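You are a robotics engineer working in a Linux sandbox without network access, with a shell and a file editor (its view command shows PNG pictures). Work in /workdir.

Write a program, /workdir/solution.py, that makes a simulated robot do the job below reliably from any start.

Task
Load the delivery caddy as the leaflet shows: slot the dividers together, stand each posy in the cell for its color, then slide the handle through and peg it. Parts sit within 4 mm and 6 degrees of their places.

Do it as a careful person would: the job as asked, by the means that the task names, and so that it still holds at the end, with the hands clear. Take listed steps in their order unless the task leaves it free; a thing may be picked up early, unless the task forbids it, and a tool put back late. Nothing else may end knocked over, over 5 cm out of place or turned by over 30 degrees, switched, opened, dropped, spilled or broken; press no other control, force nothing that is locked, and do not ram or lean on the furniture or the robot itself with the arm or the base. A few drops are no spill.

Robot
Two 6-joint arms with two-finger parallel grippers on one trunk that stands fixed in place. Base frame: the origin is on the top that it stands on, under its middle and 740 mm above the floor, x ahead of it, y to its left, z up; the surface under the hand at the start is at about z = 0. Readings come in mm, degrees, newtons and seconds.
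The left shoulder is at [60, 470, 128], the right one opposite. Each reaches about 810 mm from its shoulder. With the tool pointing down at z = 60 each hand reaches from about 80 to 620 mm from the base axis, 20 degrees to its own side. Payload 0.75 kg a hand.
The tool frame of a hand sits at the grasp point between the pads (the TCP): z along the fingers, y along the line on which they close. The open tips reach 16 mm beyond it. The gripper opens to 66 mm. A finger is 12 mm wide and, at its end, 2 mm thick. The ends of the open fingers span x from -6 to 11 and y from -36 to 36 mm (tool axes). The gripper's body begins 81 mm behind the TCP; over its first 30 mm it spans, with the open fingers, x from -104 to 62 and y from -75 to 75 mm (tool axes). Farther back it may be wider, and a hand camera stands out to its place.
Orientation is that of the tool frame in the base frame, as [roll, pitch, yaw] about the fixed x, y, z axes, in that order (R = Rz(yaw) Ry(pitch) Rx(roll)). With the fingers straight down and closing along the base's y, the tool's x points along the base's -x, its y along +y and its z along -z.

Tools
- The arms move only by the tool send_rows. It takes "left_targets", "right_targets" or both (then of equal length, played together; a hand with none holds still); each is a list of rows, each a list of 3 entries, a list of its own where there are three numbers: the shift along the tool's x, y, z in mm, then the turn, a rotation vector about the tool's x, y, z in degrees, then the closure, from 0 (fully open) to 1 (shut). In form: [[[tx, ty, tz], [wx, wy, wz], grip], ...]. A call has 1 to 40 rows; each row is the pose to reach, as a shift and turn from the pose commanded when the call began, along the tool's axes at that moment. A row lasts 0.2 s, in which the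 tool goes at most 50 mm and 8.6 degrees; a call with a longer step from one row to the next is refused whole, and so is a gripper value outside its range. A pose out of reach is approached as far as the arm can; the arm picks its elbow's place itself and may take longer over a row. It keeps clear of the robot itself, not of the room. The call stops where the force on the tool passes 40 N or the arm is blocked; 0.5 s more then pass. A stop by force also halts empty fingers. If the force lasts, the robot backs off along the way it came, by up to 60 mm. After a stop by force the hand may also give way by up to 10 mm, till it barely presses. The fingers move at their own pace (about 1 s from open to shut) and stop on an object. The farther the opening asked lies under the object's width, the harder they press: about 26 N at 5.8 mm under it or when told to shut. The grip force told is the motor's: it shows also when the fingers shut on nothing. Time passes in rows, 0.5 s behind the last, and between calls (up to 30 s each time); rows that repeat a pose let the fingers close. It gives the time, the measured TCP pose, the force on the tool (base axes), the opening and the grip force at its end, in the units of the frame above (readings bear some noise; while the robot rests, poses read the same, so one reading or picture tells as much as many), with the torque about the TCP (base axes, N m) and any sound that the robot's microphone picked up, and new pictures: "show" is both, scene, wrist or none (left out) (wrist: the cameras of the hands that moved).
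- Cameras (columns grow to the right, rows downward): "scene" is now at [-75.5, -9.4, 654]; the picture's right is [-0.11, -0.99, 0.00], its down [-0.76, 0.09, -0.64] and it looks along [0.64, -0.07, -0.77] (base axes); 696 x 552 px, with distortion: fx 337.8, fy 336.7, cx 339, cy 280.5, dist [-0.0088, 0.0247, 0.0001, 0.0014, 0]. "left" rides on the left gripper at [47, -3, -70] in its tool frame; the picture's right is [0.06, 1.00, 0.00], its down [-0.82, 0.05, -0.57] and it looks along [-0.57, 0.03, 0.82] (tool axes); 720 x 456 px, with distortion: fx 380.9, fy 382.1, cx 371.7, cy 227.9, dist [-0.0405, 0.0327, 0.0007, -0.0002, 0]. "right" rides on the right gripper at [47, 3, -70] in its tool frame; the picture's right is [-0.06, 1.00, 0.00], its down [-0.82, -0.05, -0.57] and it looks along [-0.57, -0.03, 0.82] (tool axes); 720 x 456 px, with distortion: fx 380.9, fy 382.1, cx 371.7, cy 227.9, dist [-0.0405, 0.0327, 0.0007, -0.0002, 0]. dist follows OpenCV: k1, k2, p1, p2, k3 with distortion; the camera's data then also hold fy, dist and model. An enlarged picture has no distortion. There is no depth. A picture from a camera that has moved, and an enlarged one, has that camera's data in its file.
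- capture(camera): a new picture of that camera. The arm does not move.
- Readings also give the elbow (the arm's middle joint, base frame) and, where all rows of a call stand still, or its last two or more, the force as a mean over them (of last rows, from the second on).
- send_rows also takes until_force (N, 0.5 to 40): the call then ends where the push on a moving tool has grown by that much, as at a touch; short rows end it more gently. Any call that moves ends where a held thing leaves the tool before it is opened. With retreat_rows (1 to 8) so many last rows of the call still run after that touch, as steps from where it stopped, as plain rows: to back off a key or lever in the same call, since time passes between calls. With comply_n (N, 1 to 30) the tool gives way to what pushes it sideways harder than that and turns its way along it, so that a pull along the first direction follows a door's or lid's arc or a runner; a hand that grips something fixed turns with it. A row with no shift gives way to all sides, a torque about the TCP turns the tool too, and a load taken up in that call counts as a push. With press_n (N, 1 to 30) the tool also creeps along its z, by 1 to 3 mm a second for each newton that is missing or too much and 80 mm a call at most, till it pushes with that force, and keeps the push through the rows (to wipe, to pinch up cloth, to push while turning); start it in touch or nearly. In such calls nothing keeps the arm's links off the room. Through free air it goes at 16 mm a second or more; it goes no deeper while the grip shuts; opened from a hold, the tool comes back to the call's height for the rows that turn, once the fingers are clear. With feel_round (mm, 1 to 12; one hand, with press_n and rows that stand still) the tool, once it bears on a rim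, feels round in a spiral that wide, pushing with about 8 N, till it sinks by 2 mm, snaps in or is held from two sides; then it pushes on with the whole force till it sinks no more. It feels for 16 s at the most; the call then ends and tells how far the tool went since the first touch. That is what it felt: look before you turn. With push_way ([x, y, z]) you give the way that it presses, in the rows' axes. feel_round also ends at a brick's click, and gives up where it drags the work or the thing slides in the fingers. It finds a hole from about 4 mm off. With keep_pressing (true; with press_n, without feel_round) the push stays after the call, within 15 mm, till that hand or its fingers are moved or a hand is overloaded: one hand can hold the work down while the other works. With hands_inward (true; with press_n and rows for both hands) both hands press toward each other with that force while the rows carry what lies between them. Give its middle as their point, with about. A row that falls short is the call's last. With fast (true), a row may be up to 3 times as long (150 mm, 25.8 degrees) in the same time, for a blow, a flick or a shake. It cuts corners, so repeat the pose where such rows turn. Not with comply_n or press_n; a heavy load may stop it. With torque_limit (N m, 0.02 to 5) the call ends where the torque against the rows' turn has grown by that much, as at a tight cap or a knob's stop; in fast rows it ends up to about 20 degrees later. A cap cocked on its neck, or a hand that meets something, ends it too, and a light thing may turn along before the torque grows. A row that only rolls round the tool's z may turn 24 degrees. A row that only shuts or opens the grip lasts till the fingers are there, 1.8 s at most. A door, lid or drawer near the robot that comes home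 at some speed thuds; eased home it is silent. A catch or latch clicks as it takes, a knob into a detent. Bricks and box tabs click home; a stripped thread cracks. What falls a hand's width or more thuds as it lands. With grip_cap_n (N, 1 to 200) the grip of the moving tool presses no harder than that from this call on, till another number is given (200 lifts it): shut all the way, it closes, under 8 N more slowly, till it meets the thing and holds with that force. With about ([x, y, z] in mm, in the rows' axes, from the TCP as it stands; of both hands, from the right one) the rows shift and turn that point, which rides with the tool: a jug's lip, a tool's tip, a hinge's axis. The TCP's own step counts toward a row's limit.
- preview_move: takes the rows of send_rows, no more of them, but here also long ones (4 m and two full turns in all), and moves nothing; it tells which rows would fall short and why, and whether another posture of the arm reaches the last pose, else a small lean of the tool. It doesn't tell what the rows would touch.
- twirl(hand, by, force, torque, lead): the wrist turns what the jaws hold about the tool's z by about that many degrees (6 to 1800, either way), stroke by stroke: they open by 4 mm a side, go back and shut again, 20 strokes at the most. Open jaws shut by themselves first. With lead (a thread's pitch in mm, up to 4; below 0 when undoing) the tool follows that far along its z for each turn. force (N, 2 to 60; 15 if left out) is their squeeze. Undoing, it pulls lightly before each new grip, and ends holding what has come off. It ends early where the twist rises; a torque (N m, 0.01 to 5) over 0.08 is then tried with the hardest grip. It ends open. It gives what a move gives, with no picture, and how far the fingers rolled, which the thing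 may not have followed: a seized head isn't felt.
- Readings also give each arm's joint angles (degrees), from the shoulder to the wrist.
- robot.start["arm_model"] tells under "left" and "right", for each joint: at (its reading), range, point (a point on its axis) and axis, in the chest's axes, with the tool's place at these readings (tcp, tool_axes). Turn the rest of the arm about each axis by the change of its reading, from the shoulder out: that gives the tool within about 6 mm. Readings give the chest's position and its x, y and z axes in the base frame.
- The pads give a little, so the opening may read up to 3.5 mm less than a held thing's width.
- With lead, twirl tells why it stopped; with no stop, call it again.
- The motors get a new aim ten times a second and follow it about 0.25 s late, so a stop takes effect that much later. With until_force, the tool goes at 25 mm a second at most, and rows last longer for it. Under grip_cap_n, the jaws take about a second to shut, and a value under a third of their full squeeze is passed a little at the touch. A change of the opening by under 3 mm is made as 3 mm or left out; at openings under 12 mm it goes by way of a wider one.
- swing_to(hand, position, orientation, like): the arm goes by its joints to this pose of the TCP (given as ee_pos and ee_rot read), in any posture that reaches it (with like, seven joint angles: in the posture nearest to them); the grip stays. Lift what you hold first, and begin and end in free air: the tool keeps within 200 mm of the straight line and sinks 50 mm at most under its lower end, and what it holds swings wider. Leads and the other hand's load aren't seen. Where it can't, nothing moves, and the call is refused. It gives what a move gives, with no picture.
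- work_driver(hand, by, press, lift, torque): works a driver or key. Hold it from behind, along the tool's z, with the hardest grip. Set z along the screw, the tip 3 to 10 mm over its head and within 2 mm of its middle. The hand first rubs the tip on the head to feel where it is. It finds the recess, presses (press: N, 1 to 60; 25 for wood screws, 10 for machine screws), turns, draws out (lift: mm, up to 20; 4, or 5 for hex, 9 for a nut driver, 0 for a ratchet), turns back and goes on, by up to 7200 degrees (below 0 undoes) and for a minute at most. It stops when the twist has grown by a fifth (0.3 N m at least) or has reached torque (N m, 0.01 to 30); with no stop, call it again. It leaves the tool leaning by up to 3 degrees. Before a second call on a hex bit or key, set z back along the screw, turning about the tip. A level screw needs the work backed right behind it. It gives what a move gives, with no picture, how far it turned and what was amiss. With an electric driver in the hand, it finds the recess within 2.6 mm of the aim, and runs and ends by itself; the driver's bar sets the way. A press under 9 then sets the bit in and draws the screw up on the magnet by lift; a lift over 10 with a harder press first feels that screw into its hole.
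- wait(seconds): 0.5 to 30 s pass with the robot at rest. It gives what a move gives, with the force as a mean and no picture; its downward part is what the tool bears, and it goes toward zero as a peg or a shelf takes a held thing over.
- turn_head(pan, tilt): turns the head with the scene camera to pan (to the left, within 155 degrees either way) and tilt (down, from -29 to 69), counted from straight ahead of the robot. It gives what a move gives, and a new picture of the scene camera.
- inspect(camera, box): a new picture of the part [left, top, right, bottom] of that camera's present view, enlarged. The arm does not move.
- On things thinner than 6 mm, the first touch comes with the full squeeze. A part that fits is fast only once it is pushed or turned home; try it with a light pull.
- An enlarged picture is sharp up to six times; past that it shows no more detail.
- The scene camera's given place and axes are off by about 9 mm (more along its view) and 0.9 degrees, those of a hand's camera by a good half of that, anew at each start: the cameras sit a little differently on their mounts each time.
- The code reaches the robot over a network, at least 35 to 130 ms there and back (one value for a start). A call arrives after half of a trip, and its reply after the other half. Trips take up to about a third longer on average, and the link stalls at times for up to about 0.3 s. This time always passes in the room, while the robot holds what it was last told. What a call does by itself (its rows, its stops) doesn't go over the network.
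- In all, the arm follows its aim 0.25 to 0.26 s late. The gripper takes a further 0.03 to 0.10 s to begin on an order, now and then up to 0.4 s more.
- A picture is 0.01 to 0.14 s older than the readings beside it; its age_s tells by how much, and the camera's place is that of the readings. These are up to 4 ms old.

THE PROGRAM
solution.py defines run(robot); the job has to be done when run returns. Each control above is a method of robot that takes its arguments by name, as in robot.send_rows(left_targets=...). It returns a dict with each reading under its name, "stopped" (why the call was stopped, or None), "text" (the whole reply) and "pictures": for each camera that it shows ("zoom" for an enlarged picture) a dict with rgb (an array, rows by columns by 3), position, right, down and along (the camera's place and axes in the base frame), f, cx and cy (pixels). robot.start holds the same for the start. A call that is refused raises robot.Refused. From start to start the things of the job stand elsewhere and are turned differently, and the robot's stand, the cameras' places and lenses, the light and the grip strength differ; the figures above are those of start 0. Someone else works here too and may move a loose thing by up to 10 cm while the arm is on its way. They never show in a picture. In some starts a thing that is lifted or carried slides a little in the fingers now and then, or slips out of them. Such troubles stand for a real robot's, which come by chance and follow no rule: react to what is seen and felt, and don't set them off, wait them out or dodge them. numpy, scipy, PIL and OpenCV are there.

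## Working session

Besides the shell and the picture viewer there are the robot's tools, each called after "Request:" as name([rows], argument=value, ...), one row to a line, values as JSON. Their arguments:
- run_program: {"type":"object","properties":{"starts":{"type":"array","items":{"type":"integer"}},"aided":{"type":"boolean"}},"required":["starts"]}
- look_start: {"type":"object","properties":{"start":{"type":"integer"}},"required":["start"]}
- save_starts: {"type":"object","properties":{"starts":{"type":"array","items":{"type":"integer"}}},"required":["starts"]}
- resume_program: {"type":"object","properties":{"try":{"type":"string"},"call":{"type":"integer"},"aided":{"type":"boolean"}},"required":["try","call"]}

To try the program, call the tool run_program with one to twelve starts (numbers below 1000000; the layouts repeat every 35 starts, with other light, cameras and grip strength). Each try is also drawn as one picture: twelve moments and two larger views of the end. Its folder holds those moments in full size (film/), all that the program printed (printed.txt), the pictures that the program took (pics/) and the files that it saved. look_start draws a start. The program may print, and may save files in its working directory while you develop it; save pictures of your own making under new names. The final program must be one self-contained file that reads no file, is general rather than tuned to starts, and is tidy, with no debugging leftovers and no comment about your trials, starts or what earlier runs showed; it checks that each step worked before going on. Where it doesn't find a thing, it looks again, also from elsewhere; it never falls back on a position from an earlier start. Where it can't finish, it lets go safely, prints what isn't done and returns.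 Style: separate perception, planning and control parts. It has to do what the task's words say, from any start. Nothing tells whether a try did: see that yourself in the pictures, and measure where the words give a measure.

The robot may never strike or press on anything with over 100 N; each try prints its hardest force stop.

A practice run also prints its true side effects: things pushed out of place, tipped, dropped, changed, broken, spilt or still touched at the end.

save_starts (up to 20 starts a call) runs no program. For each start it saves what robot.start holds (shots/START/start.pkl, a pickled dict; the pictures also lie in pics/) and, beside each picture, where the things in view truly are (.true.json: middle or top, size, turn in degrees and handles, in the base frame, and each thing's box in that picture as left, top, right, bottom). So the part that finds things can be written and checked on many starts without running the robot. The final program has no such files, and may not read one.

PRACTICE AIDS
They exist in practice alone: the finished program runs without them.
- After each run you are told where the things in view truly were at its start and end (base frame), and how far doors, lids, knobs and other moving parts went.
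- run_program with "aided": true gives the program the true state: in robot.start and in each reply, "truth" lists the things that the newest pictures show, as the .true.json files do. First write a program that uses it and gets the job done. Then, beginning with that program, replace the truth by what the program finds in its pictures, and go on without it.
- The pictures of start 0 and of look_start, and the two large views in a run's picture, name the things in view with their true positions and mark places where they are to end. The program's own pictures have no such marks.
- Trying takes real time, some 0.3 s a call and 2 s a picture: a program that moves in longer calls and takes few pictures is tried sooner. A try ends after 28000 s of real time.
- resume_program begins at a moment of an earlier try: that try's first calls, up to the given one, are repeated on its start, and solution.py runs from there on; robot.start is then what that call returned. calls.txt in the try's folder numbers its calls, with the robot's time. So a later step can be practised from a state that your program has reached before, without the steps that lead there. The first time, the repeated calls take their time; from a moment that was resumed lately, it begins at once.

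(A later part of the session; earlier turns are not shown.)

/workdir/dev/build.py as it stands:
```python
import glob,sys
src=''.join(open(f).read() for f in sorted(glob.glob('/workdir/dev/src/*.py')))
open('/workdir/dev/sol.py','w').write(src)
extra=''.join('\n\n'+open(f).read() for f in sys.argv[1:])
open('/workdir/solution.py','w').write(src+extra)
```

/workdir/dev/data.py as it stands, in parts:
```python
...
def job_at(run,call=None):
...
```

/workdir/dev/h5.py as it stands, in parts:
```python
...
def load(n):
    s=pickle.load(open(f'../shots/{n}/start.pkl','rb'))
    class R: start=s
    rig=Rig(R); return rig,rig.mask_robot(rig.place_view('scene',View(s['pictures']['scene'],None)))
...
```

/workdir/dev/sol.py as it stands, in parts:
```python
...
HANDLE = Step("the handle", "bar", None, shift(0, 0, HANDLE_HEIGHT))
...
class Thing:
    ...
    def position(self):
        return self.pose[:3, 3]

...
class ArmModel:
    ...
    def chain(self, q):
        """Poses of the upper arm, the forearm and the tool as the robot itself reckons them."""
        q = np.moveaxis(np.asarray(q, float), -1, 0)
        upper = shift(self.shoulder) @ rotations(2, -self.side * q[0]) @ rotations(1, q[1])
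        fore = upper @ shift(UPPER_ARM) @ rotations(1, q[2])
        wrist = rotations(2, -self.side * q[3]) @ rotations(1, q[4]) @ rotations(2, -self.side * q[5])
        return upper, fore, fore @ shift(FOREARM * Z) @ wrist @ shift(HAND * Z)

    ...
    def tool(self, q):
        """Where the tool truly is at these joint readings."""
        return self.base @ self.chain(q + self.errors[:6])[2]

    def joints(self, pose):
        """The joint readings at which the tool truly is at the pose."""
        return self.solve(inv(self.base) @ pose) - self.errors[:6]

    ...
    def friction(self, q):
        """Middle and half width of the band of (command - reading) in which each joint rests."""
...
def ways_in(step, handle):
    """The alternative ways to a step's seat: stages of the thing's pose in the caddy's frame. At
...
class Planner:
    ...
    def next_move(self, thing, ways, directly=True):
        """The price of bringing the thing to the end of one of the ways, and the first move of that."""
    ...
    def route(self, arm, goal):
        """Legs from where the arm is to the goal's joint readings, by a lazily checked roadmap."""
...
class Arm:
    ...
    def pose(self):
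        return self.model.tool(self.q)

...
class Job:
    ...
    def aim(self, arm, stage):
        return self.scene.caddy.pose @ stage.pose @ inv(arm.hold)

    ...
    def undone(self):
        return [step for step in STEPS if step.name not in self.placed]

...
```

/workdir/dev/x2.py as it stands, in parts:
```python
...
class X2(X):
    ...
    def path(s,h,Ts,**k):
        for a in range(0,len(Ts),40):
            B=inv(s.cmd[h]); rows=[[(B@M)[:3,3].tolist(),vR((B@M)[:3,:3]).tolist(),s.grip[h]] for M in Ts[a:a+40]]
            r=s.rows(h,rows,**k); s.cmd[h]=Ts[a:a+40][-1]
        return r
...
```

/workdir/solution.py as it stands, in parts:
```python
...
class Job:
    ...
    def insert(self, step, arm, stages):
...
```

```bash
cd /workdir; cat dev/trace.py | head -150; sed -n 160,195p runs/021_start234/out.txt | cut -c1-220; ls runs/021_start234
```

```text
LOG=[]; TRUTHS=[]
def wrap(cls,name,before=None,after=None):
    f=getattr(cls,name)
    def g(self,*a,**k):
        b=before(self,*a,**k) if before else None
        r=f(self,*a,**k)
        if after: after(self,r,b,*a,**k)
        return r
    setattr(cls,name,g)
TR={'t':None,'calls':0,'pics':0}
def _call(self,r,b,name,**k):
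    TR['calls']+=1; TR['pics']+=len(r.get('pictures') or {})
    if r.get('truth'): TR['t']=r['truth']; TRUTHS.append((TR['calls'],r.get('time_s'),r['truth'],[self.readings[h+'_ee_pos'] for h in HANDS]))
    if r.get('stopped') or 'out of reach' in r.get('text',''): print('   TEXT',r['text'][:400].replace('\n',' | '))
    if r.get('stopped') or r.get('sound') or 'sound' in r.get('text','') : print('   !! call',TR['calls'],name,r.get('stopped'),'|',[l for l in r['text'].split('\n') if 'sound' in l or 'heard' in l])
wrap(Rig,'call',after=_call)
def true_of(thing): return ''
_find=Scene.find
FITS=[]; _locate=locate
def locate(*a,**k): FITS.append(_locate(*a,**k)); return FITS[-1]
def find(self,views,thing,spread,pivot=None,*a,**k):
    t0=time.time(); P=thing.pose
    FITS.clear()
    try: _find(self,views,thing,spread,pivot,*a,**k); f=max(FITS,key=lambda f:f.merit)
    except Setback:
        print('   NOT FOUND',thing,[(round(float(f.quality),2),f.count) for f in FITS],'call',TR['calls'],'o',overlay(views,thing.shape,P,self.others(thing),'lost'),true_of(thing)); raise
    pv=shift(P[:3,3]) if pivot is None else pivot; d=twist_of(inv(pv)@f.pose@inv(P)@pv)
    if thing.kind!='caddy' or norm(d)>1:
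        print(f'   find {thing} q{f.quality:.2f} n{f.count} d',d.round(1),true_of(Thing(thing.kind,f.pose)),'o',overlay(views,thing.shape,f.pose,self.others(thing),thing.kind[:4]))
    return f
Scene.find=find
def _plan(self,r,t0,thing,ways,*a):
    m=r[1]; print(f'  plan {thing} {thing.position.round(0)} {r[0]:.1f}',type(m).__name__,m and m.arm.hand,f'lean {angle_between(m.grip[:3,2],-Z):.0f} at {m.grip[0,3]:.0f}' if isinstance(m,Pick) else '',f'({time.time()-t0:.1f}s) call',TR['calls'])
wrap(Planner,'next_move',lambda *a:time.time(),_plan)
wrap(Arm,'set_opening',after=lambda s,r,b,o,**k:o==0 and say(s,'   grip'))
def _fb(self,path,*a,**k): return self.q,self.load.copy(),self.wander.copy()
wrap(Arm,'follow',_fb,lambda s,r,b,path,rest=0,learn=True:LOG.append((s.hand,*b,np.array(path),s.q,learn,str(s.held))))
def note(self,r,b,arm,stage,way):
    r=self.rig.readings; h=arm.hand
    print('   stage',twist_of(inv(self.scene.caddy.pose@stage.pose)@arm.held.pose).round(1),'F',r[h+'_wrist_force'],'o',r[h+'_opening'])
wrap(Job,'advance',after=note)
wrap(Arm,'wiggle',lambda s,p,w,r:print('   WIGGLE',s.held,r,'lag',round((p-s.pose)[:3,3]@w,1),'call',TR['calls']))
wrap(Job,'place',lambda s,st:print('==',st.name,'t',s.rig.readings['time_s'],'real',round(time.time()-TR['t0']),'call',TR['calls']))
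wrap(Job,'recover',lambda s,thoroughly:print('   RECOVER',thoroughly,'call',TR['calls']))
wrap(Scene,'check_seat',after=lambda s,r,b,v,t,st:print('   seat',st.name,r,(inv(st.seat)@t.seat)[:3,3].round(1)))
wrap(Calibration,'add',after=lambda s,r,b,*a:len(s.sightings)==7 and print('calib',s.model.errors.round(1),norm(s.misfits(),axis=1).round(1)))
def _upd(s,r,b,views,anew=False):
    for view in views: TR['u']=TR.get('u',0)+1; TR['u']<40 and save_view(view,'pano.pkl' if TR['u']==1 else f"view{TR['u']}.pkl",truth=TR['t'])
    print('   update',TR['u'],'lost',[str(t) for t in s.kit if t.pose is None],'moved',[(str(t),t.position.round(0).tolist()) for t,p in zip(s.kit,b) if TR['u']>1 and t.pose is not None and (p is None or norm(p[:3,3]-t.position)>6)])
wrap(Scene,'update',lambda s,*a,**k:[t.pose for t in s.kit],_upd)
def _state(s,*a):
    d=dict(kit=[(t.pose,t.seat,t.carrier and s.scene.kit.index(t.carrier)) for t in s.scene.kit],placed={k:s.scene.kit.index(t) for k,t in s.placed.items()},mount=s.rig.scene_mount,
      arms=[dict(errors=a.model.errors,cam=a.model.nominal_camera,held=a.held and s.scene.kit.index(a.held),**{k:getattr(a,k) for k in 'command closure load wander hold taken_from in_step'.split()}) for a in s.arms])
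    STATES[TR['calls']]=d; pickle.dump((STATES,s.scene.clutter.field.astype(np.float16)),open('states.pkl','wb'))
STATES={}
_init=Job.__init__
def init(s,robot): _init(s,robot); TR['job']=s
Job.__init__=init
wrap(Planner,'next_move',lambda *a:TR.get('live') and _state(TR['job']))
wrap(Job,'recover',lambda s,thoroughly:_state(s))
def restore(job,folder,call):
    S,field=pickle.load(open(f'/workdir/runs/{folder}/states.pkl','rb')); d=S[call]; sc=job.scene
    for t,(p,s,c) in zip(sc.kit,d['kit']): t.pose,t.seat,t.carrier=p,s,None if c is None else sc.kit[c]
    job.placed={k:sc.kit[i] for k,i in d['placed'].items()}; job.rig.scene_mount=d['mount']; sc.clutter.field=field.astype(float); sc.surveyed=True
    for a,e in zip(job.arms,d['arms']):
        e=dict(e); a.model.nominal_camera=e.pop('cam'); a.model.set_errors(e.pop('errors')); h=e.pop('held'); a.held=None if h is None else sc.kit[h]; a.__dict__.update(e)
_run=run
def run(robot):
    out=sys.stdout; sys.stdout=open('out.txt','w',buffering=1); TR['t0']=time.time(); TR['live']=1
    try: _run(robot)
    except Exception: traceback.print_exc(file=sys.stdout)
    pickle.dump(LOG,open('log.pkl','wb')); pickle.dump(TRUTHS,open('truths.pkl','wb')); print('done',TR['calls'],TR['pics'],round(time.time()-TR['t0']))
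    sys.stdout=out; L=open('out.txt').read().split('\n'); print(sum('Setback:' in l for l in L),'setbacks;',L[-3][:100],L[-2])
def truth_things(tr):
    cols=iter(FRONT_ROW+BACK_ROW)
    T=[Thing(KIND[t['name']],truth_pose(t),next(cols) if t['name']=='table posy' else None) for t in tr]
    return T+[Thing('rack',T[1].pose@shift(0,-36,-6))]
   find white posy q0.83 n63 d [ 0.1  0.4  0.5 -0.  -0.1  0. ]  o 50
   stage [ 0.9 -0.3 -1.2 -0.   0.1 -0. ] F [1.3, -10.6, -3.5] o 29.2
   stage [ 0.3  0.4  2.2  0.3  0.1 -0.1] F [-2.4, 7.4, 0.5] o 29.2
   find white posy q0.89 n191 d [-1.3 -0.9  2.4 -0.1  0.   0. ]  o 51
   seat the white posy of the front row True [ 1.3 -0.9  1.9]
== the yellow posy of the front row t 523.9 real 607 call 368
  plan yellow posy [ 159. -253.   -0.] 1.3 Pick left lean 45 at -1 (0.3s) call 368
   find yellow posy q0.77 n140 d [-0.9  1.2  1.8  0.2 -0.  -0. ]  o 52
   find yellow posy q0.76 n78 d [-0.  -0.4 -0.2  0.   0.   0. ]  o 53
   grip 537.7 left [ 157.2 -249.6   76.1] F [-0.2, -2.8, 4.0] o 29.4 17.7  
  plan yellow posy [ 158. -251.   48.] 0.4 Insert left  (0.0s) call 377
   TEXT time_s: 541.2 | left_ee_pos: [180.5, -212.1, 85.0] | left_ee_rot: [-174.6, 36.0, 101.7] | left_wrist_force: [-1.9, 6.5, -2.4] | left_moment: [0.12, 0.01, 0.02] | left_opening: 29.4 | left_grasp_force: 17.4 | left
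   !! call 378 send_rows stopped in row 5 (left hand): the arm was blocked; the commanded pose is now the measured one | []
Setback: the left arm stopped: stopped in row 5 (left hand): the arm was blocked; the commanded pose is now the measured one.
   RECOVER False call 378
   update 4 lost [] moved []
== the yellow posy of the front row t 541.2 real 635 call 386
  plan yellow posy [ 173. -214.    9.] 0.4 Insert left  (0.0s) call 386
   find yellow posy q0.90 n193 d [-0.4  0.3  0.5  0.1 -2.1 -0. ]  o 54
   stage [ 0.2 -1.  -0.7  0.2  0.2 -0. ] F [0.5, -1.4, 0.9] o 29.2
   stage [-0.1  1.1 -1.5  0.2 -0.1 -0.1] F [0.8, -1.7, 2.3] o 29.2
   find yellow posy q0.91 n118 d [ 0.1 -0.   0.2  0.1  0.1 -0. ]  o 55
   stage [ 0.5 -0.7  0.3 -0.1 -0.1 -0. ] F [-0.5, 1.1, -4.0] o 29.2
   stage [-0.6 -2.2  2.2 -0.4 -0.1 -0.2] F [-0.3, -1.3, 4.0] o 29.2
   find yellow posy q0.96 n237 d [-1.  -1.8  2.2  0.3  0.1  0. ]  o 56
   seat the yellow posy of the front row True [ 2.  -0.3  1.7]
== the purple posy of the front row t 563.1 real 662 call 406
  plan purple posy [ 270. -295.   -1.] 1.9 Pick right lean 55 at -4 (0.2s) call 406
   find purple posy q0.67 n83 d [-1.7  1.2  2.5 -0.   0.1 -0. ]  o 57
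   find purple posy q0.62 n61 d [-0.2  0.1  0.1 -0.   0.   0. ]  o 58
   grip 582.2 right [ 263.8 -290.5   76.9] F [0.5, -0.4, -0.7] o 29.4 17.8  
  plan purple posy [ 268. -293.   52.] 1.9 Insert right  (0.1s) call 417
   find purple posy q0.85 n104 d [-0.1  0.3 -0.4 -0.2  0.3  0.1]  o 59
   stage [-0.8 -0.  -0.2 -0.2  0.3 -0.3] F [0.2, 0.3, 0.7] o 29.4
   stage [ 0.3 -0.5 -1.  -0.2 -0.  -0.1] F [-0.8, 0.4, 0.8] o 29.4
   find purple posy q0.88 n64 d [ 1.4 -0.6  1.  -0.1  0.2  0.1]  o 60
calls.txt
film
film.png
log.pkl
o001_long.jpg
o002_long.jpg
o003_long.jpg
o004_long.jpg
o005_long.jpg
o006_long.jpg
o007_shor.jpg
o008_shor.jpg
o009_shor.jpg
o010_shor.jpg
o011_shor.jpg
o012_shor.jpg
o013_shor.jpg
o014_shor.jpg
o015_shor.jpg
o016_shor.jpg
o017_shor.jpg
o018_shor.jpg
o019_shor.jpg
o020_shor.jpg
o021_shor.jpg
o022_posy.jpg
o023_posy.jpg
o024_posy.jpg
o025_posy.jpg
o026_posy.jpg
o027_posy.jpg
o028_posy.jpg
o029_posy.jpg
o030_posy.jpg
o031_posy.jpg
o032_posy.jpg
o033_posy.jpg
o034_posy.jpg
o035_posy.jpg
o036_posy.jpg
o037_posy.jpg
o038_posy.jpg
o039_posy.jpg
o040_posy.jpg
o041_posy.jpg
o042_posy.jpg
o043_posy.jpg
o044_posy.jpg
o045_posy.jpg
o046_posy.jpg
o047_posy.jpg
o048_posy.jpg
o049_posy.jpg
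o050_posy.jpg
o051_posy.jpg
o052_posy.jpg
o053_posy.jpg
o054_posy.jpg
o055_posy.jpg
o056_posy.jpg
o057_posy.jpg
o058_posy.jpg
o059_posy.jpg
o060_posy.jpg
o061_posy.jpg
o062_posy.jpg
o063_posy.jpg
o064_posy.jpg
o065_posy.jpg
o066_posy.jpg
o067_posy.jpg
o068_posy.jpg
o069_posy.jpg
o070_bar.jpg
o071_bar.jpg
o072_bar.jpg
o073_bar.jpg
o074_bar.jpg
o075_bar.jpg
o076_bar.jpg
o077_peg.jpg
o078_peg.jpg
o079_peg.jpg
o080_peg.jpg
o081_peg.jpg
o082_peg.jpg
o083_peg.jpg
o084_peg.jpg
o085_peg.jpg
o086_peg.jpg
o087_peg.jpg
o088_peg.jpg
o089_peg.jpg
o090_peg.jpg
o091_peg.jpg
out.txt
pano.pkl
pics
printed.txt
solution.py
states.pkl
truths.pkl
view2.pkl
view3.pkl
view4.pkl
```

```bash
cd /workdir/dev; cat > mv.py <<'E'
"""who moved: python3 mv.py RUN"""
import sys,pickle,numpy as np
T=pickle.load(open(f'/workdir/runs/{sys.argv[1]}/truths.pkl','rb'))
last={}
for c,t,tr,ee in T:
    for th in tr:
        n=th['name']
        if n not in sys.argv[2:]: continue
        p=np.array(th.get('middle') or th.get('top'))
        if n in last and np.linalg.norm(p-last[n][0])>2: print(n,'call',last[n][1],'->',c,'t',last[n][2],t,last[n][0],p,'ee',ee)
        last[n]=(p,c,t)
print({th['name'] for th in T[0][2]})
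E
python3 mv.py 021_start234; python3 - <<'E'
import pickle,numpy as np
np.set_printoptions(precision=1,suppress=True,linewidth=150)
L=pickle.load(open('/workdir/runs/021_start234/log.pkl','rb'))
print(len(L))
E
grep -n "^37[5-9]\|^ *37[5-9]" ../runs/021_start234/calls.txt | cut -c1-600
```

```text
{'delivery caddy', 'long divider', 'table posy', 'short divider', 'handle bar', 'handle peg'}
276
375:375 535.9 s send_rows
376:376 537.7 s send_rows
377:377 539.3 s send_rows
378:378 541.2 s send_rows
379:379 541.3 s capture
```

```bash
cd /workdir/dev; for s in 234 213 225; do echo $s; python3 mv.py 021_start$s 'delivery caddy' | cut -c1-250; done; cat data.py | head -60; python3 build.py dbg.py; python3 - <<'E'
import pickle,numpy as np,sys
sys.path.insert(0,'/workdir')
from solution import *
np.set_printoptions(precision=1,suppress=True,linewidth=150)
L=pickle.load(open('/workdir/runs/021_start234/log.pkl','rb'))
for i,l in enumerate(L):
    if l[0]=='left' and 'yellow' in l[-1]: print(i,l[1],len(l[4]),l[4][-1],l[5])
E
```

```text
234
213
225
import sys; sys.path.insert(0,'/workdir')
from solution import *
import glob,json,os
def things_of(tr):
    cols=iter(FRONT_ROW+BACK_ROW)
    T=[Thing(KIND[t['name']],truth_pose(t),next(cols) if t['name']=='table posy' else None) for t in tr]
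    return T+[Thing('rack',T[1].pose@shift(0,-36,-6))]
from PIL import Image
def pic(f):
    d=json.load(open(f.replace('.png','.json'))); d['rgb']=np.array(Image.open(f).convert('RGB')); return d
def job_at(run,call=None):
    S,field=pickle.load(open(f'/workdir/runs/{run}/states.pkl','rb')); d=S[min(S) if call is None else max(k for k in S if k<=call)]
    class R: start=pickle.load(open(f'/workdir/shots/{int(run.split("start")[1])%35}/start.pkl','rb'))
    job=Job(R); sc=job.scene
    for t,(p,s,c) in zip(sc.kit,d['kit']): t.pose,t.seat,t.carrier=p,s,None if c is None else sc.kit[c]
    job.placed={k:sc.kit[i] for k,i in d['placed'].items()}; job.rig.scene_mount=d['mount']; sc.clutter.field=field.astype(float); sc.surveyed=True
    for a,e in zip(job.arms,d['arms']):
        e=dict(e); a.model.nominal_camera=e.pop('cam'); a.model.set_errors(e.pop('errors')); h=e.pop('held'); a.held=None if h is None else sc.kit[h]; a.__dict__.update(e)
        r=job.rig.readings; r[a.hand+'_ee_pos']=a.command[:3,3]; r[a.hand+'_ee_rot']=Rotation.from_matrix(a.command[:3,:3]).as_euler('xyz',degrees=True); r[a.hand+'_joint angles']=np.insert(a.model.solve(a.command),2,0)
    return job
def panos(pat='*'):
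    for f in sorted(glob.glob(f'/workdir/runs/{pat}/pano.pkl')):
        v,d=load_view(f); n=int(f.split('start')[1].split('/')[0])
        tr=json.load(open(f'/workdir/shots/{n%35}/pics/000_scene.true.json'))['things']
        yield n,v,things_of(tr)
def shots(ns=range(35)):
    for n in ns:
        s=pickle.load(open(f'/workdir/shots/{n}/start.pkl','rb'))
        class R: start=s
        rig=Rig(R); v=rig.mask_robot(rig.place_view('scene',View(s['pictures']['scene'],None)))
        yield n,v,things_of(json.load(open(f'/workdir/shots/{n}/pics/000_scene.true.json'))['things'])
185 [81.1 54.9 41.2  2.2 39.8  2.6] 5 [81.1 54.1 33.1  2.5 48.6  2.2] [81.1 54.2 33.3  2.4 48.7  2.1]
186 [78.5 53.2 39.4  6.8 51.8 -4.1] 24 [ 65.   27.7  75.2  32.7  38.9 -40.8] [ 65.   27.9  75.1  32.3  38.8 -40.8]
187 [ 65.   27.9  75.1  32.3  38.8 -40.8] 1 [ 65.3  28.3  73.1  29.3  41.7 -37.6] [ 65.3  28.3  73.1  29.6  41.6 -37.6]
188 [ 65.3  28.3  73.1  29.6  41.6 -37.6] 3 [ 65.3  29.3  75.4  31.1  38.7 -39.9] [ 65.3  29.7  74.7  30.9  39.2 -39.6]
189 [ 65.3  29.7  74.7  30.9  39.2 -39.6] 2 [ 65.3  30.2  77.   32.7  36.5 -41.9] [ 65.3  30.2  77.2  32.6  36.3 -42. ]
190 [ 65.3  30.2  77.2  32.6  36.3 -42. ] 4 [ 65.3  32.4  79.6  36.5  32.3 -46.3] [ 65.3  32.5  79.5  36.7  32.5 -46.8]
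191 [ 65.3  32.5  79.5  36.7  32.5 -46.8] 1 [ 65.3  32.3  79.7  36.6  32.1 -46.5] [ 65.3  32.5  79.8  36.1  31.9 -46. ]
192 [ 65.3  32.5  79.8  36.1  31.9 -46. ] 1 [ 65.3  32.3  79.7  36.6  32.1 -46.5] [ 65.3  32.4  79.6  36.6  32.1 -46.5]
193 [ 65.3  32.4  79.6  36.6  32.1 -46.5] 1 [ 65.3  32.7  80.1  37.3  31.5 -47.3] [ 65.4  32.7  79.9  37.7  31.5 -47.6]Traceback (most recent call last):
  File "/workdir/dev/mv.py", line 10, in <module>
    if n in last and np.linalg.norm(p-last[n][0])>2: print(n,'call',last[n][1],'->',c,'t',last[n][2],t,last[n][0],p,'ee',ee)
                                    ~^~~~~~~~~~~
TypeError: unsupported operand type(s) for -: 'NoneType' and 'NoneType'
Traceback (most recent call last):
  File "/workdir/dev/mv.py", line 10, in <module>
    if n in last and np.linalg.norm(p-last[n][0])>2: print(n,'call',last[n][1],'->',c,'t',last[n][2],t,last[n][0],p,'ee',ee)
                                    ~^~~~~~~~~~~
TypeError: unsupported operand type(s) for -: 'NoneType' and 'NoneType'
Traceback (most recent call last):
  File "/workdir/dev/mv.py", line 10, in <module>
    if n in last and np.linalg.norm(p-last[n][0])>2: print(n,'call',last[n][1],'->',c,'t',last[n][2],t,last[n][0],p,'ee',ee)
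                                    ~^~~~~~~~~~~
TypeError: unsupported operand type(s) for -: 'NoneType' and 'NoneType'
```

```bash
cd /workdir/dev; python3 - <<'E'
import pickle
T=pickle.load(open('/workdir/runs/021_start234/truths.pkl','rb'))
print(T[0][2][0])
E
cat src/c_robot.py
```

```text
{'name': 'delivery caddy', 'centre': [334.0, 1.0, 87.0], 'size': [272.0, 140.0, 174.0], 'yaw': -110.0, 'tilt': 0, 'foot_top_z': [0.0, 174.0]}


# ======================================================================================
# The robot's model
# ======================================================================================
SHOULDER = np.array([60.0, 470.0, 128.0])
UPPER_ARM, FOREARM, HAND = np.array([59.55, 0.0, 300.0]), 300.0, 199.74
FULL_OPENING = 66.0
PAD_X = 2.5                     # the middle of the pads along the tool's x


def finger_shape(side):
    """Its frame is the tool's, shifted by half the opening. Sections: z, x from, x to, y from, y to."""
    sections = np.array([(16, -3, 8, 0, 2), (-42, -24, 23.5, 5.5, 26), (-55, -28, 28, 6.3, 27.5), (-72, -22, 22, 6.5, 27.5)])
    corners = [[(x, side * y, z) for x in (x0, x1) for y in (y0, y1)] for z, x0, x1, y0, y1 in sections]
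    balls, blocks = [], []
    for z in (15, 11, 6, 0, -8, -17, -27, -38, -49, -60):
        x0, x1, y0, y1 = (np.interp(-z, -sections[:, 0], column) for column in sections.T[1:])
        radius = (y1 - y0) / 2
        balls += [(x, side * (y0 + radius), z, radius) for x in np.linspace(x0 + 0.7 * radius, x1 - 0.7 * radius, 3)]
        blocks.append(block(x0, x1, side * y0, side * y1, z - 11, z + 1))
    return Shape([], [np.array(a + b) for a, b in zip(corners, corners[1:])], blocks, balls)


def hand_shape():
    rail, camera, housing = (-23, 27, -75, 75, -104, -73), (20, 62, -11, 11, -94, -70), (-106, -56, -22, 22, -135, -90)
    neck, wrist = (-58, 20, -19, 19, -135, -100), (-28, 28, -28, 28, -215, -135)
    bracket = (-39, -20, -19, 19, -104, -79)
    balls = (fill(rail, 12, 26) + fill(camera, 12, 20) + fill(housing, 15, 22) + fill(bracket, 13, 20)
             + fill(neck, 22, 36) + fill(wrist, 33, 30))
    return boxy_shape([rail, camera, housing, neck, wrist, bracket], balls)


FINGERS = {side: finger_shape(side) for side in (1, -1)}
HAND_BODY = hand_shape()
FOREARM_BODY = boxy_shape([(-26, 26, -50, 50, -25, 70), (-22, 22, -22, 22, 0, 230), (-30, 30, -32, 32, 200, 320)],
                          fill((0, 0, 0, 0, 60, 330), 38, 45))
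UPPER_ARM_BODY = boxy_shape([(-22, 22, -50, 50, -25, 80), (-16, 16, -24, 24, 0, 300), (-22, 80, -48, 48, 250, 325)])
ARM_FOOT = Shape([], [np.vstack([circle(82, z, 16) for z in (0, 90)])], [drum(108, 0, 4), drum(80, 0, 90), drum(60, 0, 260)])
CAMERA_POLE = Shape([], [np.vstack([circle(56, 0), circle(56, 12)]), cuboid(-150, 34, -32, 32, 0, 60)],
                    [drum(54, 0, 12), block(-60, 34, -32, 32, 0, 60), block(-200, 22, -24, 24, 0, 700)])
# Round its feet the robot refuses to put a hand, going by its own readings.
NO_GO = Shape([], ARM_FOOT.pieces, [block(60, 60, y, y, 0, 80) + drum(96, 0, 0) + globe(18, 0) for y in (470, -470)]
              + [block(-60, 34, -32, 32, 0, 60) + globe(12, 0), drum(66, 0, 20)])


def rotations(axis, degrees):
    c, s = np.cos(np.radians(degrees)), np.sin(np.radians(degrees))
    i, j = (axis + 1) % 3, (axis + 2) % 3
    r = np.zeros(np.shape(degrees) + (4, 4)) + np.eye(4)
    r[..., i, i], r[..., j, j], r[..., i, j], r[..., j, i] = c, c, -s, s
    return r


def pointing(yaw=0.0, lean=0.0):
    """Fingers down with the hand's camera looking toward yaw; a lean swings the tips that way."""
    return rotations(2, yaw) @ rotations(1, -np.asarray(lean)) @ np.diag([-1.0, 1, -1, 1])


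def hand_parts(tool, opening):
    fingers = [Thing("finger", tool @ shift(0, side * opening / 2, 0), shape=FINGERS[side]) for side in FINGERS]
    return fingers + [Thing("hand", tool, shape=HAND_BODY)]


class ArmModel:
    """Kinematics of one arm, with what its camera has shown about the errors of the readings.
    Joint angles and poses may come singly or in arrays."""

    SPREAD = np.array([1, 0.5, 0.5, 2.5, 2.5, 1.5, 4, 4, 9, 1, 1, 1, 18, 14, 6, 0.6, 0.6, 1.2])

    def __init__(self, hand, camera_in_tool):
        self.side = 1 if hand == "left" else -1
        self.shoulder = SHOULDER * (1, self.side, 1)
        self.parked = shift(self.shoulder + (150, 0, 180)) @ pointing()
        self.nominal_camera = camera_in_tool
        self.set_errors(np.zeros(18))

    def set_errors(self, errors):
        """Six joint offsets, then the twists of the camera's mount and of the arm's base."""
        self.errors = errors
        self.camera = self.nominal_camera @ twist(errors[6:12])
        self.base = shift(300, 0, 0) @ twist(errors[12:]) @ shift(-300, 0, 0)

    def chain(self, q):
        """Poses of the upper arm, the forearm and the tool as the robot itself reckons them."""
        q = np.moveaxis(np.asarray(q, float), -1, 0)
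        upper = shift(self.shoulder) @ rotations(2, -self.side * q[0]) @ rotations(1, q[1])
        fore = upper @ shift(UPPER_ARM) @ rotations(1, q[2])
        wrist = rotations(2, -self.side * q[3]) @ rotations(1, q[4]) @ rotations(2, -self.side * q[5])
        return upper, fore, fore @ shift(FOREARM * Z) @ wrist @ shift(HAND * Z)

    def solve(self, tool):
        """Joint angles for tool poses as the robot reckons them; NaN where out of reach."""
        w = tool[..., :3, 3] - tool[..., :3, 2] * HAND - self.shoulder
        upper, crank = norm(UPPER_ARM), np.arctan2(UPPER_ARM[0], UPPER_ARM[2])
        cosine = ((w ** 2).sum(-1) - upper ** 2 - FOREARM ** 2) / (2 * upper * FOREARM)
        bend = np.where(np.abs(cosine) <= 1, np.arccos(np.clip(cosine, -1, 1)), np.nan)
        waist = np.degrees(np.arctan2(w[..., 1], w[..., 0]))
        lift = np.degrees(np.arctan2(norm(w[..., :2], axis=-1), w[..., 2]) - crank
                          - np.arctan2(FOREARM * np.sin(bend), upper + FOREARM * cosine))
        bend = np.degrees(bend + crank)
        m = np.swapaxes(rotations(2, waist) @ rotations(1, lift + bend), -1, -2) @ tool
        roll, spin = np.arctan2(m[..., 1, 2], m[..., 0, 2]), np.arctan2(m[..., 2, 1], -m[..., 2, 0])
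        pitch = np.arccos(np.clip(m[..., 2, 2], -1, 1))
        return np.stack([-self.side * waist, lift, bend, *np.degrees([-self.side * roll, pitch, -self.side * spin])], -1)

    def tool(self, q):
        """Where the tool truly is at these joint readings."""
        return self.base @ self.chain(q + self.errors[:6])[2]

    def joints(self, pose):
        """The joint readings at which the tool truly is at the pose."""
        return self.solve(inv(self.base) @ pose) - self.errors[:6]

    def joints_of_picture(self, told_camera):
        return self.solve(told_camera @ inv(self.nominal_camera))

    def parts(self, q, opening):
        """Fingers, hand, forearm and upper arm, each as a thing."""
        upper, fore, tool = (self.base @ link for link in self.chain(q + self.errors[:6]))
        return hand_parts(tool, opening) + [Thing("forearm", fore, shape=FOREARM_BODY),
                                            Thing("upper arm", upper, shape=UPPER_ARM_BODY)]

    def foot(self):
        return Thing("foot", self.base @ shift(self.shoulder * [1, 1, 0]), shape=ARM_FOOT)

    def friction(self, q):
        """Middle and half width of the band of (command - reading) in which each joint rests."""
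        _, fore, tool = self.chain(q)
        out = rotations(2, -self.side * np.asarray(q)[..., 0])[..., :3, 0]
        masses = fore[..., :3, 3], (tool @ [0, 0, -HAND, 1])[..., :3], (tool @ [0, 0, 95 - HAND, 1])[..., :3]
        e, w, g = (((p - self.shoulder) * out).sum(-1) / 100 for p in masses)
        shoulder_load, elbow_load = 0.87 * e + 0.48 * w + 0.74 * g, 0.48 * (w - e) + 0.74 * (g - e)
        middle, half = np.zeros(np.shape(q)), np.ones(np.shape(q)) * [0.17, 0.48, 0.17, 0.16, 0.21, 0.12]
        middle[..., 1], middle[..., 2] = -0.2 - 0.16 * shoulder_load, -0.125 * elbow_load
        half[..., 1] += 0.097 * np.abs(shoulder_load)
        half[..., 2] += 0.092 * np.abs(elbow_load)
        return middle, half
```

```bash
cd /workdir/dev; sed -i "s/th.get('middle') or th.get('top')/th['centre']/" mv.py; for s in 234 213 225; do echo $s; python3 mv.py 021_start$s 'delivery caddy' | cut -c1-250; done; cat > r4.py <<'E'
from data import *
np.set_printoptions(precision=1,suppress=True,linewidth=150)
job=job_at('021_start234',377); a=job.arms[0]; th=a.held
print(a.q,a.pose[:3,3],th, a.model.errors)
step=job.undone()[0]
p,m=job.planner.next_move(th,ways_in(step,HANDLE.seat))
goal=a.model.joints(job.aim(a,m.stages[0]))
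legs=job.planner.route(a,goal)
for l in legs:
    print(len(l)); 
    for q in l[::3]: print(q,a.model.tool(q)[:3,3], a.model.chain(q)[2][:3,3])
print([(str(t),t.position.round()) for t in job.scene.things])
E
python3 r4.py
```

```text
234
delivery caddy call 1 -> 2 t 0.8 4.5 [334.   1.  87.] [313. -44.  87.] ee [[341.0, 96.3, 237.2], [208.8, -470.2, 308.1]]
{'table posy', 'long divider', 'delivery caddy', 'handle peg', 'handle bar', 'short divider'}
213
delivery caddy call 18 -> 19 t None 45.1 [345.  80.  87.] [284.  75.  87.] ee [[307.1, 172.5, 225.8], [208.4, -471.1, 307.5]]
{'handle bar', 'long divider', 'table posy', 'short divider', 'handle peg', 'delivery caddy'}
225
delivery caddy call 22 -> 23 t None 57.2 [341.  67.  87.] [422.  41.  87.] ee [[279.0, 44.9, 232.9], [206.8, -470.3, 308.1]]
{'short divider', 'table posy', 'delivery caddy', 'handle bar', 'long divider', 'handle peg'}
[81.1 54.2 31.2  2.6 49.2  2.2] [ 157.5 -252.4  139.1] yellow posy [ 0.6 -0.   0.2 -4.  -1.3  0.2  1.4  3.1 -0.3  0.4  0.4  0.1 -9.4 -8.3 -1.2  0.2 -0.2 -0.2]
22
[81.1 54.2 31.2  2.6 49.2  2.2] [ 157.5 -252.4  139.1] [ 164.8 -241.8  139.8]
[80.7 50.7 33.3  2.9 50.5  1.8] [ 160.4 -243.1  162. ] [ 167.4 -232.5  162.8]
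[80.3 47.3 35.4  3.2 51.9  1.3] [ 163.  -232.7  184.9] [ 169.7 -222.   185.7]
[79.9 43.9 37.3  3.5 53.4  0.9] [ 165.2 -221.2  207.8] [ 171.6 -210.5  208.6]
[79.5 40.5 39.   3.8 55.1  0.5] [ 167.1 -208.6  230.7] [ 173.1 -197.8  231.5]
[79.1 37.2 40.5  4.1 57.   0. ] [ 168.5 -195.   253.6] [ 174.1 -184.2  254.4]
[78.7 34.  41.7  4.5 59.1 -0.4] [ 169.6 -180.4  276.5] [ 174.7 -169.5  277.3]
[78.2 30.9 42.6  4.8 61.4 -0.8] [ 170.2 -164.8  299.4] [ 174.9 -153.9  300.2]
34
[78.2 30.9 42.6  4.8 61.4 -0.8] [ 170.2 -164.8  299.4] [ 174.9 -153.9  300.2]
[77.5 29.7 46.3  5.8 58.9 -2.3] [ 174.8 -162.4  290.5] [ 179.7 -151.6  291.5]
[76.8 28.6 49.9  6.9 56.5 -3.7] [ 179.4 -159.4  281.5] [ 184.5 -148.7  282.8]
[76.1 27.5 53.5  7.9 54.1 -5.2] [ 184.  -155.9  272.6] [ 189.3 -145.3  274. ]
[75.4 26.4 56.9  8.9 51.9 -6.6] [ 188.6 -151.7  263.7] [ 194.1 -141.2  265.2]
[74.7 25.4 60.3  9.9 49.7 -8.1] [ 193.1 -146.9  254.8] [ 198.8 -136.5  256.5]
[74.  24.3 63.7 11.  47.5 -9.5] [ 197.6 -141.5  245.9] [ 203.5 -131.2  247.7]
[ 73.3  23.3  67.   12.   45.4 -10.9] [ 202.1 -135.5  236.9] [ 208.2 -125.4  238.8]
[ 72.6  22.2  70.4  13.   43.3 -12.4] [ 206.5 -128.9  228. ] [ 212.8 -118.9  230. ]
[ 71.8  21.2  73.7  14.   41.2 -13.8] [ 210.8 -121.7  219.1] [ 217.4 -111.8  221.1]
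[ 71.1  20.1  77.   15.   39.1 -15.2] [ 215.  -113.9  210.2] [ 221.8 -104.1  212.3]
[ 70.4  19.   80.4  16.1  37.  -16.6] [ 219.2 -105.5  201.3] [226.2 -95.7 203.4]
8
[ 70.4  19.   80.4  16.1  37.  -16.6] [ 219.2 -105.5  201.3] [226.2 -95.7 203.4]
[ 69.3  22.1  79.3  17.6  35.3 -18.5] [ 232.3 -113.4  182.2] [ 239.7 -103.8  184.4]
[ 68.2  25.1  78.1  19.   33.8 -20.4] [ 245.8 -120.3  163. ] [ 253.5 -110.7  165.4]
[('caddy', array([312., -46.,  -0.])), ('rack', array([363., 264.,   0.])), ('peg block', array([ 61., 173.,   1.])), ('bar', array([173.,  -3.,   9.])), ('peg', array([273., 351.,   8.])), ('peg', array([ 88., 123.,   8.])), ('yellow posy', array([374.,  33.,  12.])), ('pink posy', array([353., -27.,  12.])), ('white posy', array([331., -87.,  11.])), ('purple posy', array([ 270., -295.,   -1.])), ('pink posy', array([315.,  53.,  12.])), ('white posy', array([292.,  -7.,  12.])), ('purple posy', array([ 310., -146.,   12.])), ('yellow posy', array([ 158., -251.,   48.])), ('long divider', array([312., -47.,  10.])), ('short divider', array([310., -46.,  10.])), ('short divider', array([335.,  13.,  10.])), ('short divider', array([ 290., -106.,   10.]))]
```

```bash
cd /workdir/dev; cat > r4.py <<'E'
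from data import *
np.set_printoptions(precision=1,suppress=True,linewidth=150)
job=job_at('021_start234',377); a,b=job.arms
print(b.q,b.pose[:3,3])
L=pickle.load(open('/workdir/runs/021_start234/log.pkl','rb'))
for i in range(178,188): l=L[i]; print(i,l[0],l[1],len(l[4]),l[4][-1],l[5],l[2],l[3])
for q in L[186][4]: print(q,a.model.tool(q)[:3,3])
E
python3 r4.py; sed -n 368,390p ../runs/021_start234/calls.txt
```

```text
[  4.4 -43.6 112.3  33.1  92.8 -60.8] [ 220.2 -352.6  331.8]
178 left [ 80.   43.5  65.2 -48.6  88.5 111.3] 1 [ 80.   43.2  65.7 -48.6  88.5 111.5] [ 80.   43.1  66.2 -48.7  88.3 111.9] [ 0.1 -0.  -0.2 -0.2 -0.   0.2] [-0.1 -0.1  0.2 -0.1  0.1 -0. ]
179 left [ 80.   43.1  66.2 -48.7  88.3 111.9] 1 [ 80.   43.6  66.  -48.6  88.1 112. ] [ 80.   43.1  66.3 -48.5  87.9 112. ] [ 0.   0.  -0.2 -0.2  0.   0.2] [-0.1 -0.  -0.2 -0.1  0.2 -0.3]
180 left [ 80.   43.3  65.9 -48.5  87.8 112. ] 5 [ 84.6  43.3  59.3 -47.3  95.3 109.6] [ 84.6  43.1  59.2 -47.   95.5 109.6] [ 0.   0.  -0.2 -0.2  0.   0.2] [-0.1 -0.  -0.1 -0.1  0.2 -0.2]
181 left [ 84.6  43.1  59.2 -47.   95.5 109.6] 29 [81.2 41.6 58.9  1.8 35.5  3.3] [81.2 41.6 58.9  1.8 35.7  3.1] [ 0.   0.  -0.2 -0.2 -0.   0.2] [-0.   0.1  0.  -0.2 -0.  -0.1]
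182 left [81.2 41.6 58.9  1.8 35.7  3.1] 2 [81.2 46.3 52.8  1.8 37.2  3.2] [81.2 46.2 52.7  1.9 37.1  3. ] [ 0.   0.  -0.2 -0.2 -0.   0.2] [-0.  -0.   0.  -0.  -0.2  0.1]
183 left [81.2 46.2 52.7  1.9 37.1  3. ] 3 [81.1 54.7 41.3  2.  40.2  2.9] [81.2 54.1 42.3  1.7 39.7  3.2] [ 0.   0.  -0.2 -0.2 -0.   0.2] [ 0.   0.1  0.  -0.1 -0.1  0.2]
184 left [81.2 54.1 42.3  1.7 39.7  3.2] 1 [81.1 54.7 41.3  2.  40.2  2.9] [81.2 54.4 41.9  1.8 39.7  3.1] [ 0.   0.1 -0.3 -0.2  0.   0.2] [-0.   0.4 -0.6  0.1  0.3 -0. ]
185 left [81.1 54.9 41.2  2.2 39.8  2.6] 5 [81.1 54.1 33.1  2.5 48.6  2.2] [81.1 54.2 33.3  2.4 48.7  2.1] [ 0.   0.1 -0.4 -0.2  0.1  0.2] [-0.1  0.6 -1.   0.2  0.6 -0.1]
186 left [78.5 53.2 39.4  6.8 51.8 -4.1] 24 [ 65.   27.7  75.2  32.7  38.9 -40.8] [ 65.   27.9  75.1  32.3  38.8 -40.8] [ 0.   0.1 -0.4 -0.2  0.1  0.2] [-0.  0. -0.  0.  0. -0.]
187 left [ 65.   27.9  75.1  32.3  38.8 -40.8] 1 [ 65.3  28.3  73.1  29.3  41.7 -37.6] [ 65.3  28.3  73.1  29.6  41.6 -37.6] [ 0.   0.1 -0.4 -0.2  0.1  0.2] [-0.  -0.1  0.   0.3  0.  -0. ]
[78.4 51.9 40.9  7.8 51.5 -5.6] [ 172.1 -219.6   88.8]
[78.  48.7 44.2 10.6 50.9 -9.6] [ 168.3 -213.4  104.4]
[ 77.4  44.7  48.1  14.5  50.7 -15.2] [ 162.7 -204.2  125.5]
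[ 76.8  40.7  51.5  18.7  51.3 -21.2] [ 155.9 -193.5  148.1]
[ 76.2  37.1  54.2  22.7  52.7 -27.1] [ 148.5 -181.8  170.6]
[ 75.7  33.7  56.3  26.4  54.6 -32.6] [ 140.6 -169.6  192.7]
[ 75.2  30.6  57.9  29.7  57.  -37.6] [ 132.3 -156.8  214.2]
[ 74.7  27.8  59.   32.6  59.9 -42.1] [ 123.8 -143.4  235.3]
[ 74.3  25.1  59.7  35.   63.  -46.1] [ 115.  -129.5  256. ]
[ 74.   23.3  60.   36.7  65.5 -48.7] [ 108.2 -118.8  271.2]
[ 73.9  22.5  60.1  37.4  66.7 -49.9] [ 105.1 -113.7  278.2]
[ 73.9  22.3  60.1  37.6  67.  -50.2] [ 104.1 -112.2  280.2]
[ 73.9  22.2  60.1  37.6  67.1 -50.3] [ 104.  -111.9  280.6]
[ 73.6  22.4  60.7  37.4  66.  -50. ] [ 109.  -113.8  276.2]
[ 72.8  22.8  62.2  36.9  63.3 -49.2] [ 122.3 -118.   264.9]
[ 71.7  23.4  64.2  36.1  59.5 -48.1] [ 141.1 -122.7  249.1]
[ 70.5  24.1  66.4  35.4  55.5 -46.8] [ 161.7 -126.3  231.8]
[ 69.2  24.9  68.5  34.7  51.4 -45.4] [ 183.  -128.1  214.1]
[ 67.9  25.8  70.6  34.   47.5 -44. ] [ 204.2 -128.2  196.3]
[ 66.6  26.6  72.7  33.4  43.6 -42.6] [ 225.4 -126.6  178.5]
[ 65.6  27.3  74.2  33.   40.7 -41.5] [ 241.1 -124.2  165.1]
[ 65.1  27.6  74.9  32.8  39.3 -41. ] [ 248.4 -122.8  158.8]
[ 65.   27.7  75.1  32.7  39.  -40.9] [ 250.4 -122.4  157. ]
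[ 65.   27.7  75.2  32.7  38.9 -40.8] [ 250.8 -122.3  156.7]
368 524.2 s inspect
369 531.9 s send_rows
370 532.0 s inspect
371 532.1 s inspect
372 532.5 s capture
373 533.9 s send_rows
374 535.1 s send_rows
375 535.9 s send_rows
376 537.7 s send_rows
377 539.3 s send_rows
378 541.2 s send_rows
379 541.3 s capture
380 541.5 s capture
381 541.6 s inspect
382 541.7 s inspect
383 541.8 s inspect
384 541.9 s inspect
385 542.1 s inspect
386 542.3 s inspect
387 545.4 s swing_to
388 551.0 s send_rows
389 551.1 s inspect
390 551.3 s capture
```

```bash
cd /workdir/dev; cat > r4.py <<'E'
from data import *
np.set_printoptions(precision=1,suppress=True,linewidth=150)
job=job_at('021_start234',377)
M={a.hand:a.model for a in job.arms}
out=[]
for f in sorted(glob.glob('/workdir/runs/0[12]*/log.pkl')):
    try: L=pickle.load(open(f,'rb'))
    except Exception: continue
    for i,l in enumerate(L):
        if len(l)<8: continue
        path=np.atleast_2d(l[4]); ld=-(M[l[0]].friction(path)[0][:,1]+0.2)/0.16
        rise=-np.diff(np.r_[l[1][1],path[:,1]])
        k=np.argmax(ld*(rise>0.5))
        if rise[k]>0.5: out.append((ld[k],f.split('/')[3],i,len(path),rise[k:k+3],path[k],(path[-1]-l[5])[:3],l[-1]))
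out.sort(key=lambda o:-o[0])
for o in out[:25]: print(round(o[0],2),*o[1:])
q=np.array([81.1,54.2,33.3,2.4,48.7,2.1]); print(-(M['left'].friction(q)[0][1]+0.2)/0.16)
E
python3 r4.py; grep -l "was blocked" ../runs/0[12]*/out.txt
```

```text
10.18 021_start212 152 1 [0.9] [ 77.   56.8  33.4 -41.3  32.3  47.9] [-0.  -0.5  0.4] pink posy
10.14 016_start142 158 1 [0.5] [  77.5   59.9   48.9 -102.8   24.6  112.1] [ 0.  -0.2 -0.2] pink posy
10.09 019_start177 158 5 [3.5 3.1 2.8] [ 77.5  56.9  45.6 -57.3  25.6  66.8] [ 0.   0.4 -0.7] None
10.09 021_start212 166 5 [3.5 3.  2.8] [ 77.7  56.9  45.9 -60.3  25.8  69.2] [ 0.2  0.2 -0. ] None
10.03 016_start142 152 1 [0.6] [ 77.5  54.5  48.4 -95.5  23.9 103.8] [-0.2 -0.6  0.7] pink posy
9.98 016_start142 161 5 [2.8 2.6 2.4] [  78.    57.6   54.5 -109.3   25.8  119.4] [ 0.1  0.2 -0. ] None
9.94 016_start158 112 38 [0.8 2.  2.8] [85.7 54.  34.2  1.7 48.6 -7.8] [ 0.  -0.3  0.1] purple posy
9.94 019_start209 168 5 [0.6 0.5 0.4] [ 43.5  56.6  41.6  52.7  50.8 -72.3] [-0.  -0.6  0.5] pink posy
9.93 019_start208 155 1 [1.3] [71.4 51.5 38.   3.8 33.5 -4.6] [ 0.  -0.6  0.5] pink posy
9.91 021_start215 154 5 [2.6 2.4 2.2] [  79.6   57.6   56.7 -111.5   29.3  122.3] [ 0.1  0.5 -0.5] None
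9.89 019_start209 169 40 [1.1 2.9 3.7] [ 43.7  54.6  37.2  48.1  54.1 -65.1] [ 0.1  0.  -0.1] pink posy
9.87 019_start208 124 5 [0.6 0.6 0.5] [ 80.2  52.5  49.1  35.1  27.7 -38.3] [-0.  -0.6  0.2] purple posy
9.86 021_start234 172 5 [0.6 0.6 0.5] [ 85.7  52.8  48.2  42.1  33.4 -48.2] [-0.  -0.8  1. ] white posy
9.86 016_start145 154 1 [1.3] [  79.1   52.4   54.3 -103.1   26.6  113.3] [ 0.  -0.6  0.4] pink posy
9.86 019_start180 173 5 [2.6 2.3 2.2] [  80.1   56.8   58.  -110.6   30.1  121.3] [-0.1  0.2 -0.3] None
9.83 019_start177 197 33 [0.9 2.4 3.4] [ 58.9  52.3  37.7 -29.6  50.2  38.1] [-0.1  0.1 -0.1] purple posy
9.82 019_start208 163 5 [3.1 2.8 2.7] [71.4 50.9 51.8  6.8 19.6 -7.2] [ 0.   0.2 -0.1] None
9.81 019_start208 118 5 [2.8 2.6 2.5] [ 71.4  51.8  50.3 -44.   31.1  55.4] [0.  0.1 0.2] None
9.8 021_start234 173 42 [1.  2.6 3.5] [ 85.4  50.7  44.   36.9  39.3 -42.1] [-0.2 -0.  -0.1] white posy
9.79 016_start145 160 5 [2.4 2.2 2.1] [  79.5   56.2   60.6 -119.4   30.8  132.3] [-0.   0.1  0. ] None
9.78 016_start151 107 1 [0.9] [ 70.9  49.9  41.1 -28.8  40.9  34.8] [ 0.1  0.1 -1.2] pink posy
9.77 021_start234 186 24 [1.3 3.2 4. ] [78.4 51.9 40.9  7.8 51.5 -5.6] [-0.1 -0.2  0. ] yellow posy
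9.75 019_start208 126 32 [1.9 4.6 5.6] [ 80.3  49.1  47.4  28.6  32.  -31. ] [ 0.  -0.   0.2] purple posy
9.72 021_start221 108 1 [1.] [ 70.8  48.8  43.4 -28.8  39.4  35.7] [ 0.  -0.3 -0. ] pink posy
9.71 021_start216 124 5 [0.5 0.4 0.4] [82.6 49.6 48.7 -5.2 35.8  3.7] [ 0.  -0.3 -0.2] purple posy
9.956478477345904
../runs/021_start234/out.txt
```

```bash
cd /workdir; sed -n 118,142p runs/021_start215/out.txt | cut -c1-420
```

```text
   stage [ 0.1 -0.6 -0.5 -0.1  0.3 -0.2] F [-5.4, 3.5, -1.1] o 30.1
   stage [ 1.  -1.8  2.3 -0.5 -0.2 -0.3] F [0.9, 1.1, 8.0] o 30.1
   find purple posy q0.95 n211 d [-0.3 -1.1  2.5  0.1 -0.2  0. ]  o 36
   seat the purple posy of the back row True [ 1.1 -0.3  2. ]
== the white posy of the back row t 378.8 real 415 call 266
  plan white posy [124.   6.  -0.] 1.1 Pick left lean 0 at 1 (0.3s) call 266
  plan white posy [ 246. -180.   -0.] 1.1 Pick left lean 55 at -3 (0.6s) call 266
   find white posy q0.50 n74 d [-0.8 -0.3 -0.   0.   0.   0. ]  o 37
   NOT FOUND white posy [(0.4, 36)] call 270 o 38 
   TEXT time_s: 390.8 | left_ee_pos: [125.2, -17.7, 139.8] | left_ee_rot: [179.3, 5.0, 106.7] | left_wrist_force: [0.2, -2.9, 5.4] | left_moment: [0.02, 0.11, 0.02] | left_opening: 50.0 | left_grasp_force: 0.1 | left_joint angles: [83.0, 24.3, 0.0, 72.9, -1.6, 78.0, 10.0] | left_elbow: [82.1, 294.0, 376.9] | right_ee_pos: [174.0, -167.3, 366.7] | right_ee_rot: [178.3, 35.4, -113.5] | right_wrist_force: [-0.9, -1.2, -
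   !! call 272 send_rows stopped in row 3 (left hand): the force on the tool passed its limit at 40 N (the readings are from after the stop); the commanded pose is now the measured one | []
Setback: the left arm stopped: stopped in row 3 (left hand): the force on the tool passed its limit at 40 N (the readings are from after the stop); the commanded pose is now the measured one.
   RECOVER False call 272
   update 4 lost [] moved []
== the white posy of the back row t 390.8 real 441 call 280
  plan white posy [123.   6.  -1.] 1.1 Pick left lean 0 at 2 (0.2s) call 280
  plan white posy [ 246. -180.   -0.] 1.1 Pick left lean 55 at -3 (0.2s) call 280
   find white posy q0.75 n147 d [-0.6  0.5  0.8  0.   0.1  0. ]  o 39
   find white posy q0.94 n88 d [-0.  -0.1  0.5  0.   0.   0. ]  o 40
   grip 407.6 left [125.2   7.9  75.6] F [-0.1, -0.1, 6.9] o 30.8 18.8  
  plan white posy [124.   5.  50.] 0.1 Insert left  (0.0s) call 290
   find white posy q0.87 n248 d [-0.2  0.2 -0.9  0.1  0.8  0. ]  o 41
   stage [-0.3 -0.2 -0.2  0.1  0.1 -0.1] F [1.8, -0.5, 0.6] o 29.4
   stage [-0.5  0.4 -1.   0.1  0.2 -0.1] F [0.7, -0.9, 1.6] o 29.4
   find white posy q0.93 n153 d [-0.1  0.2 -0.1  0.2  0.2 -0. ]  o 42
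```

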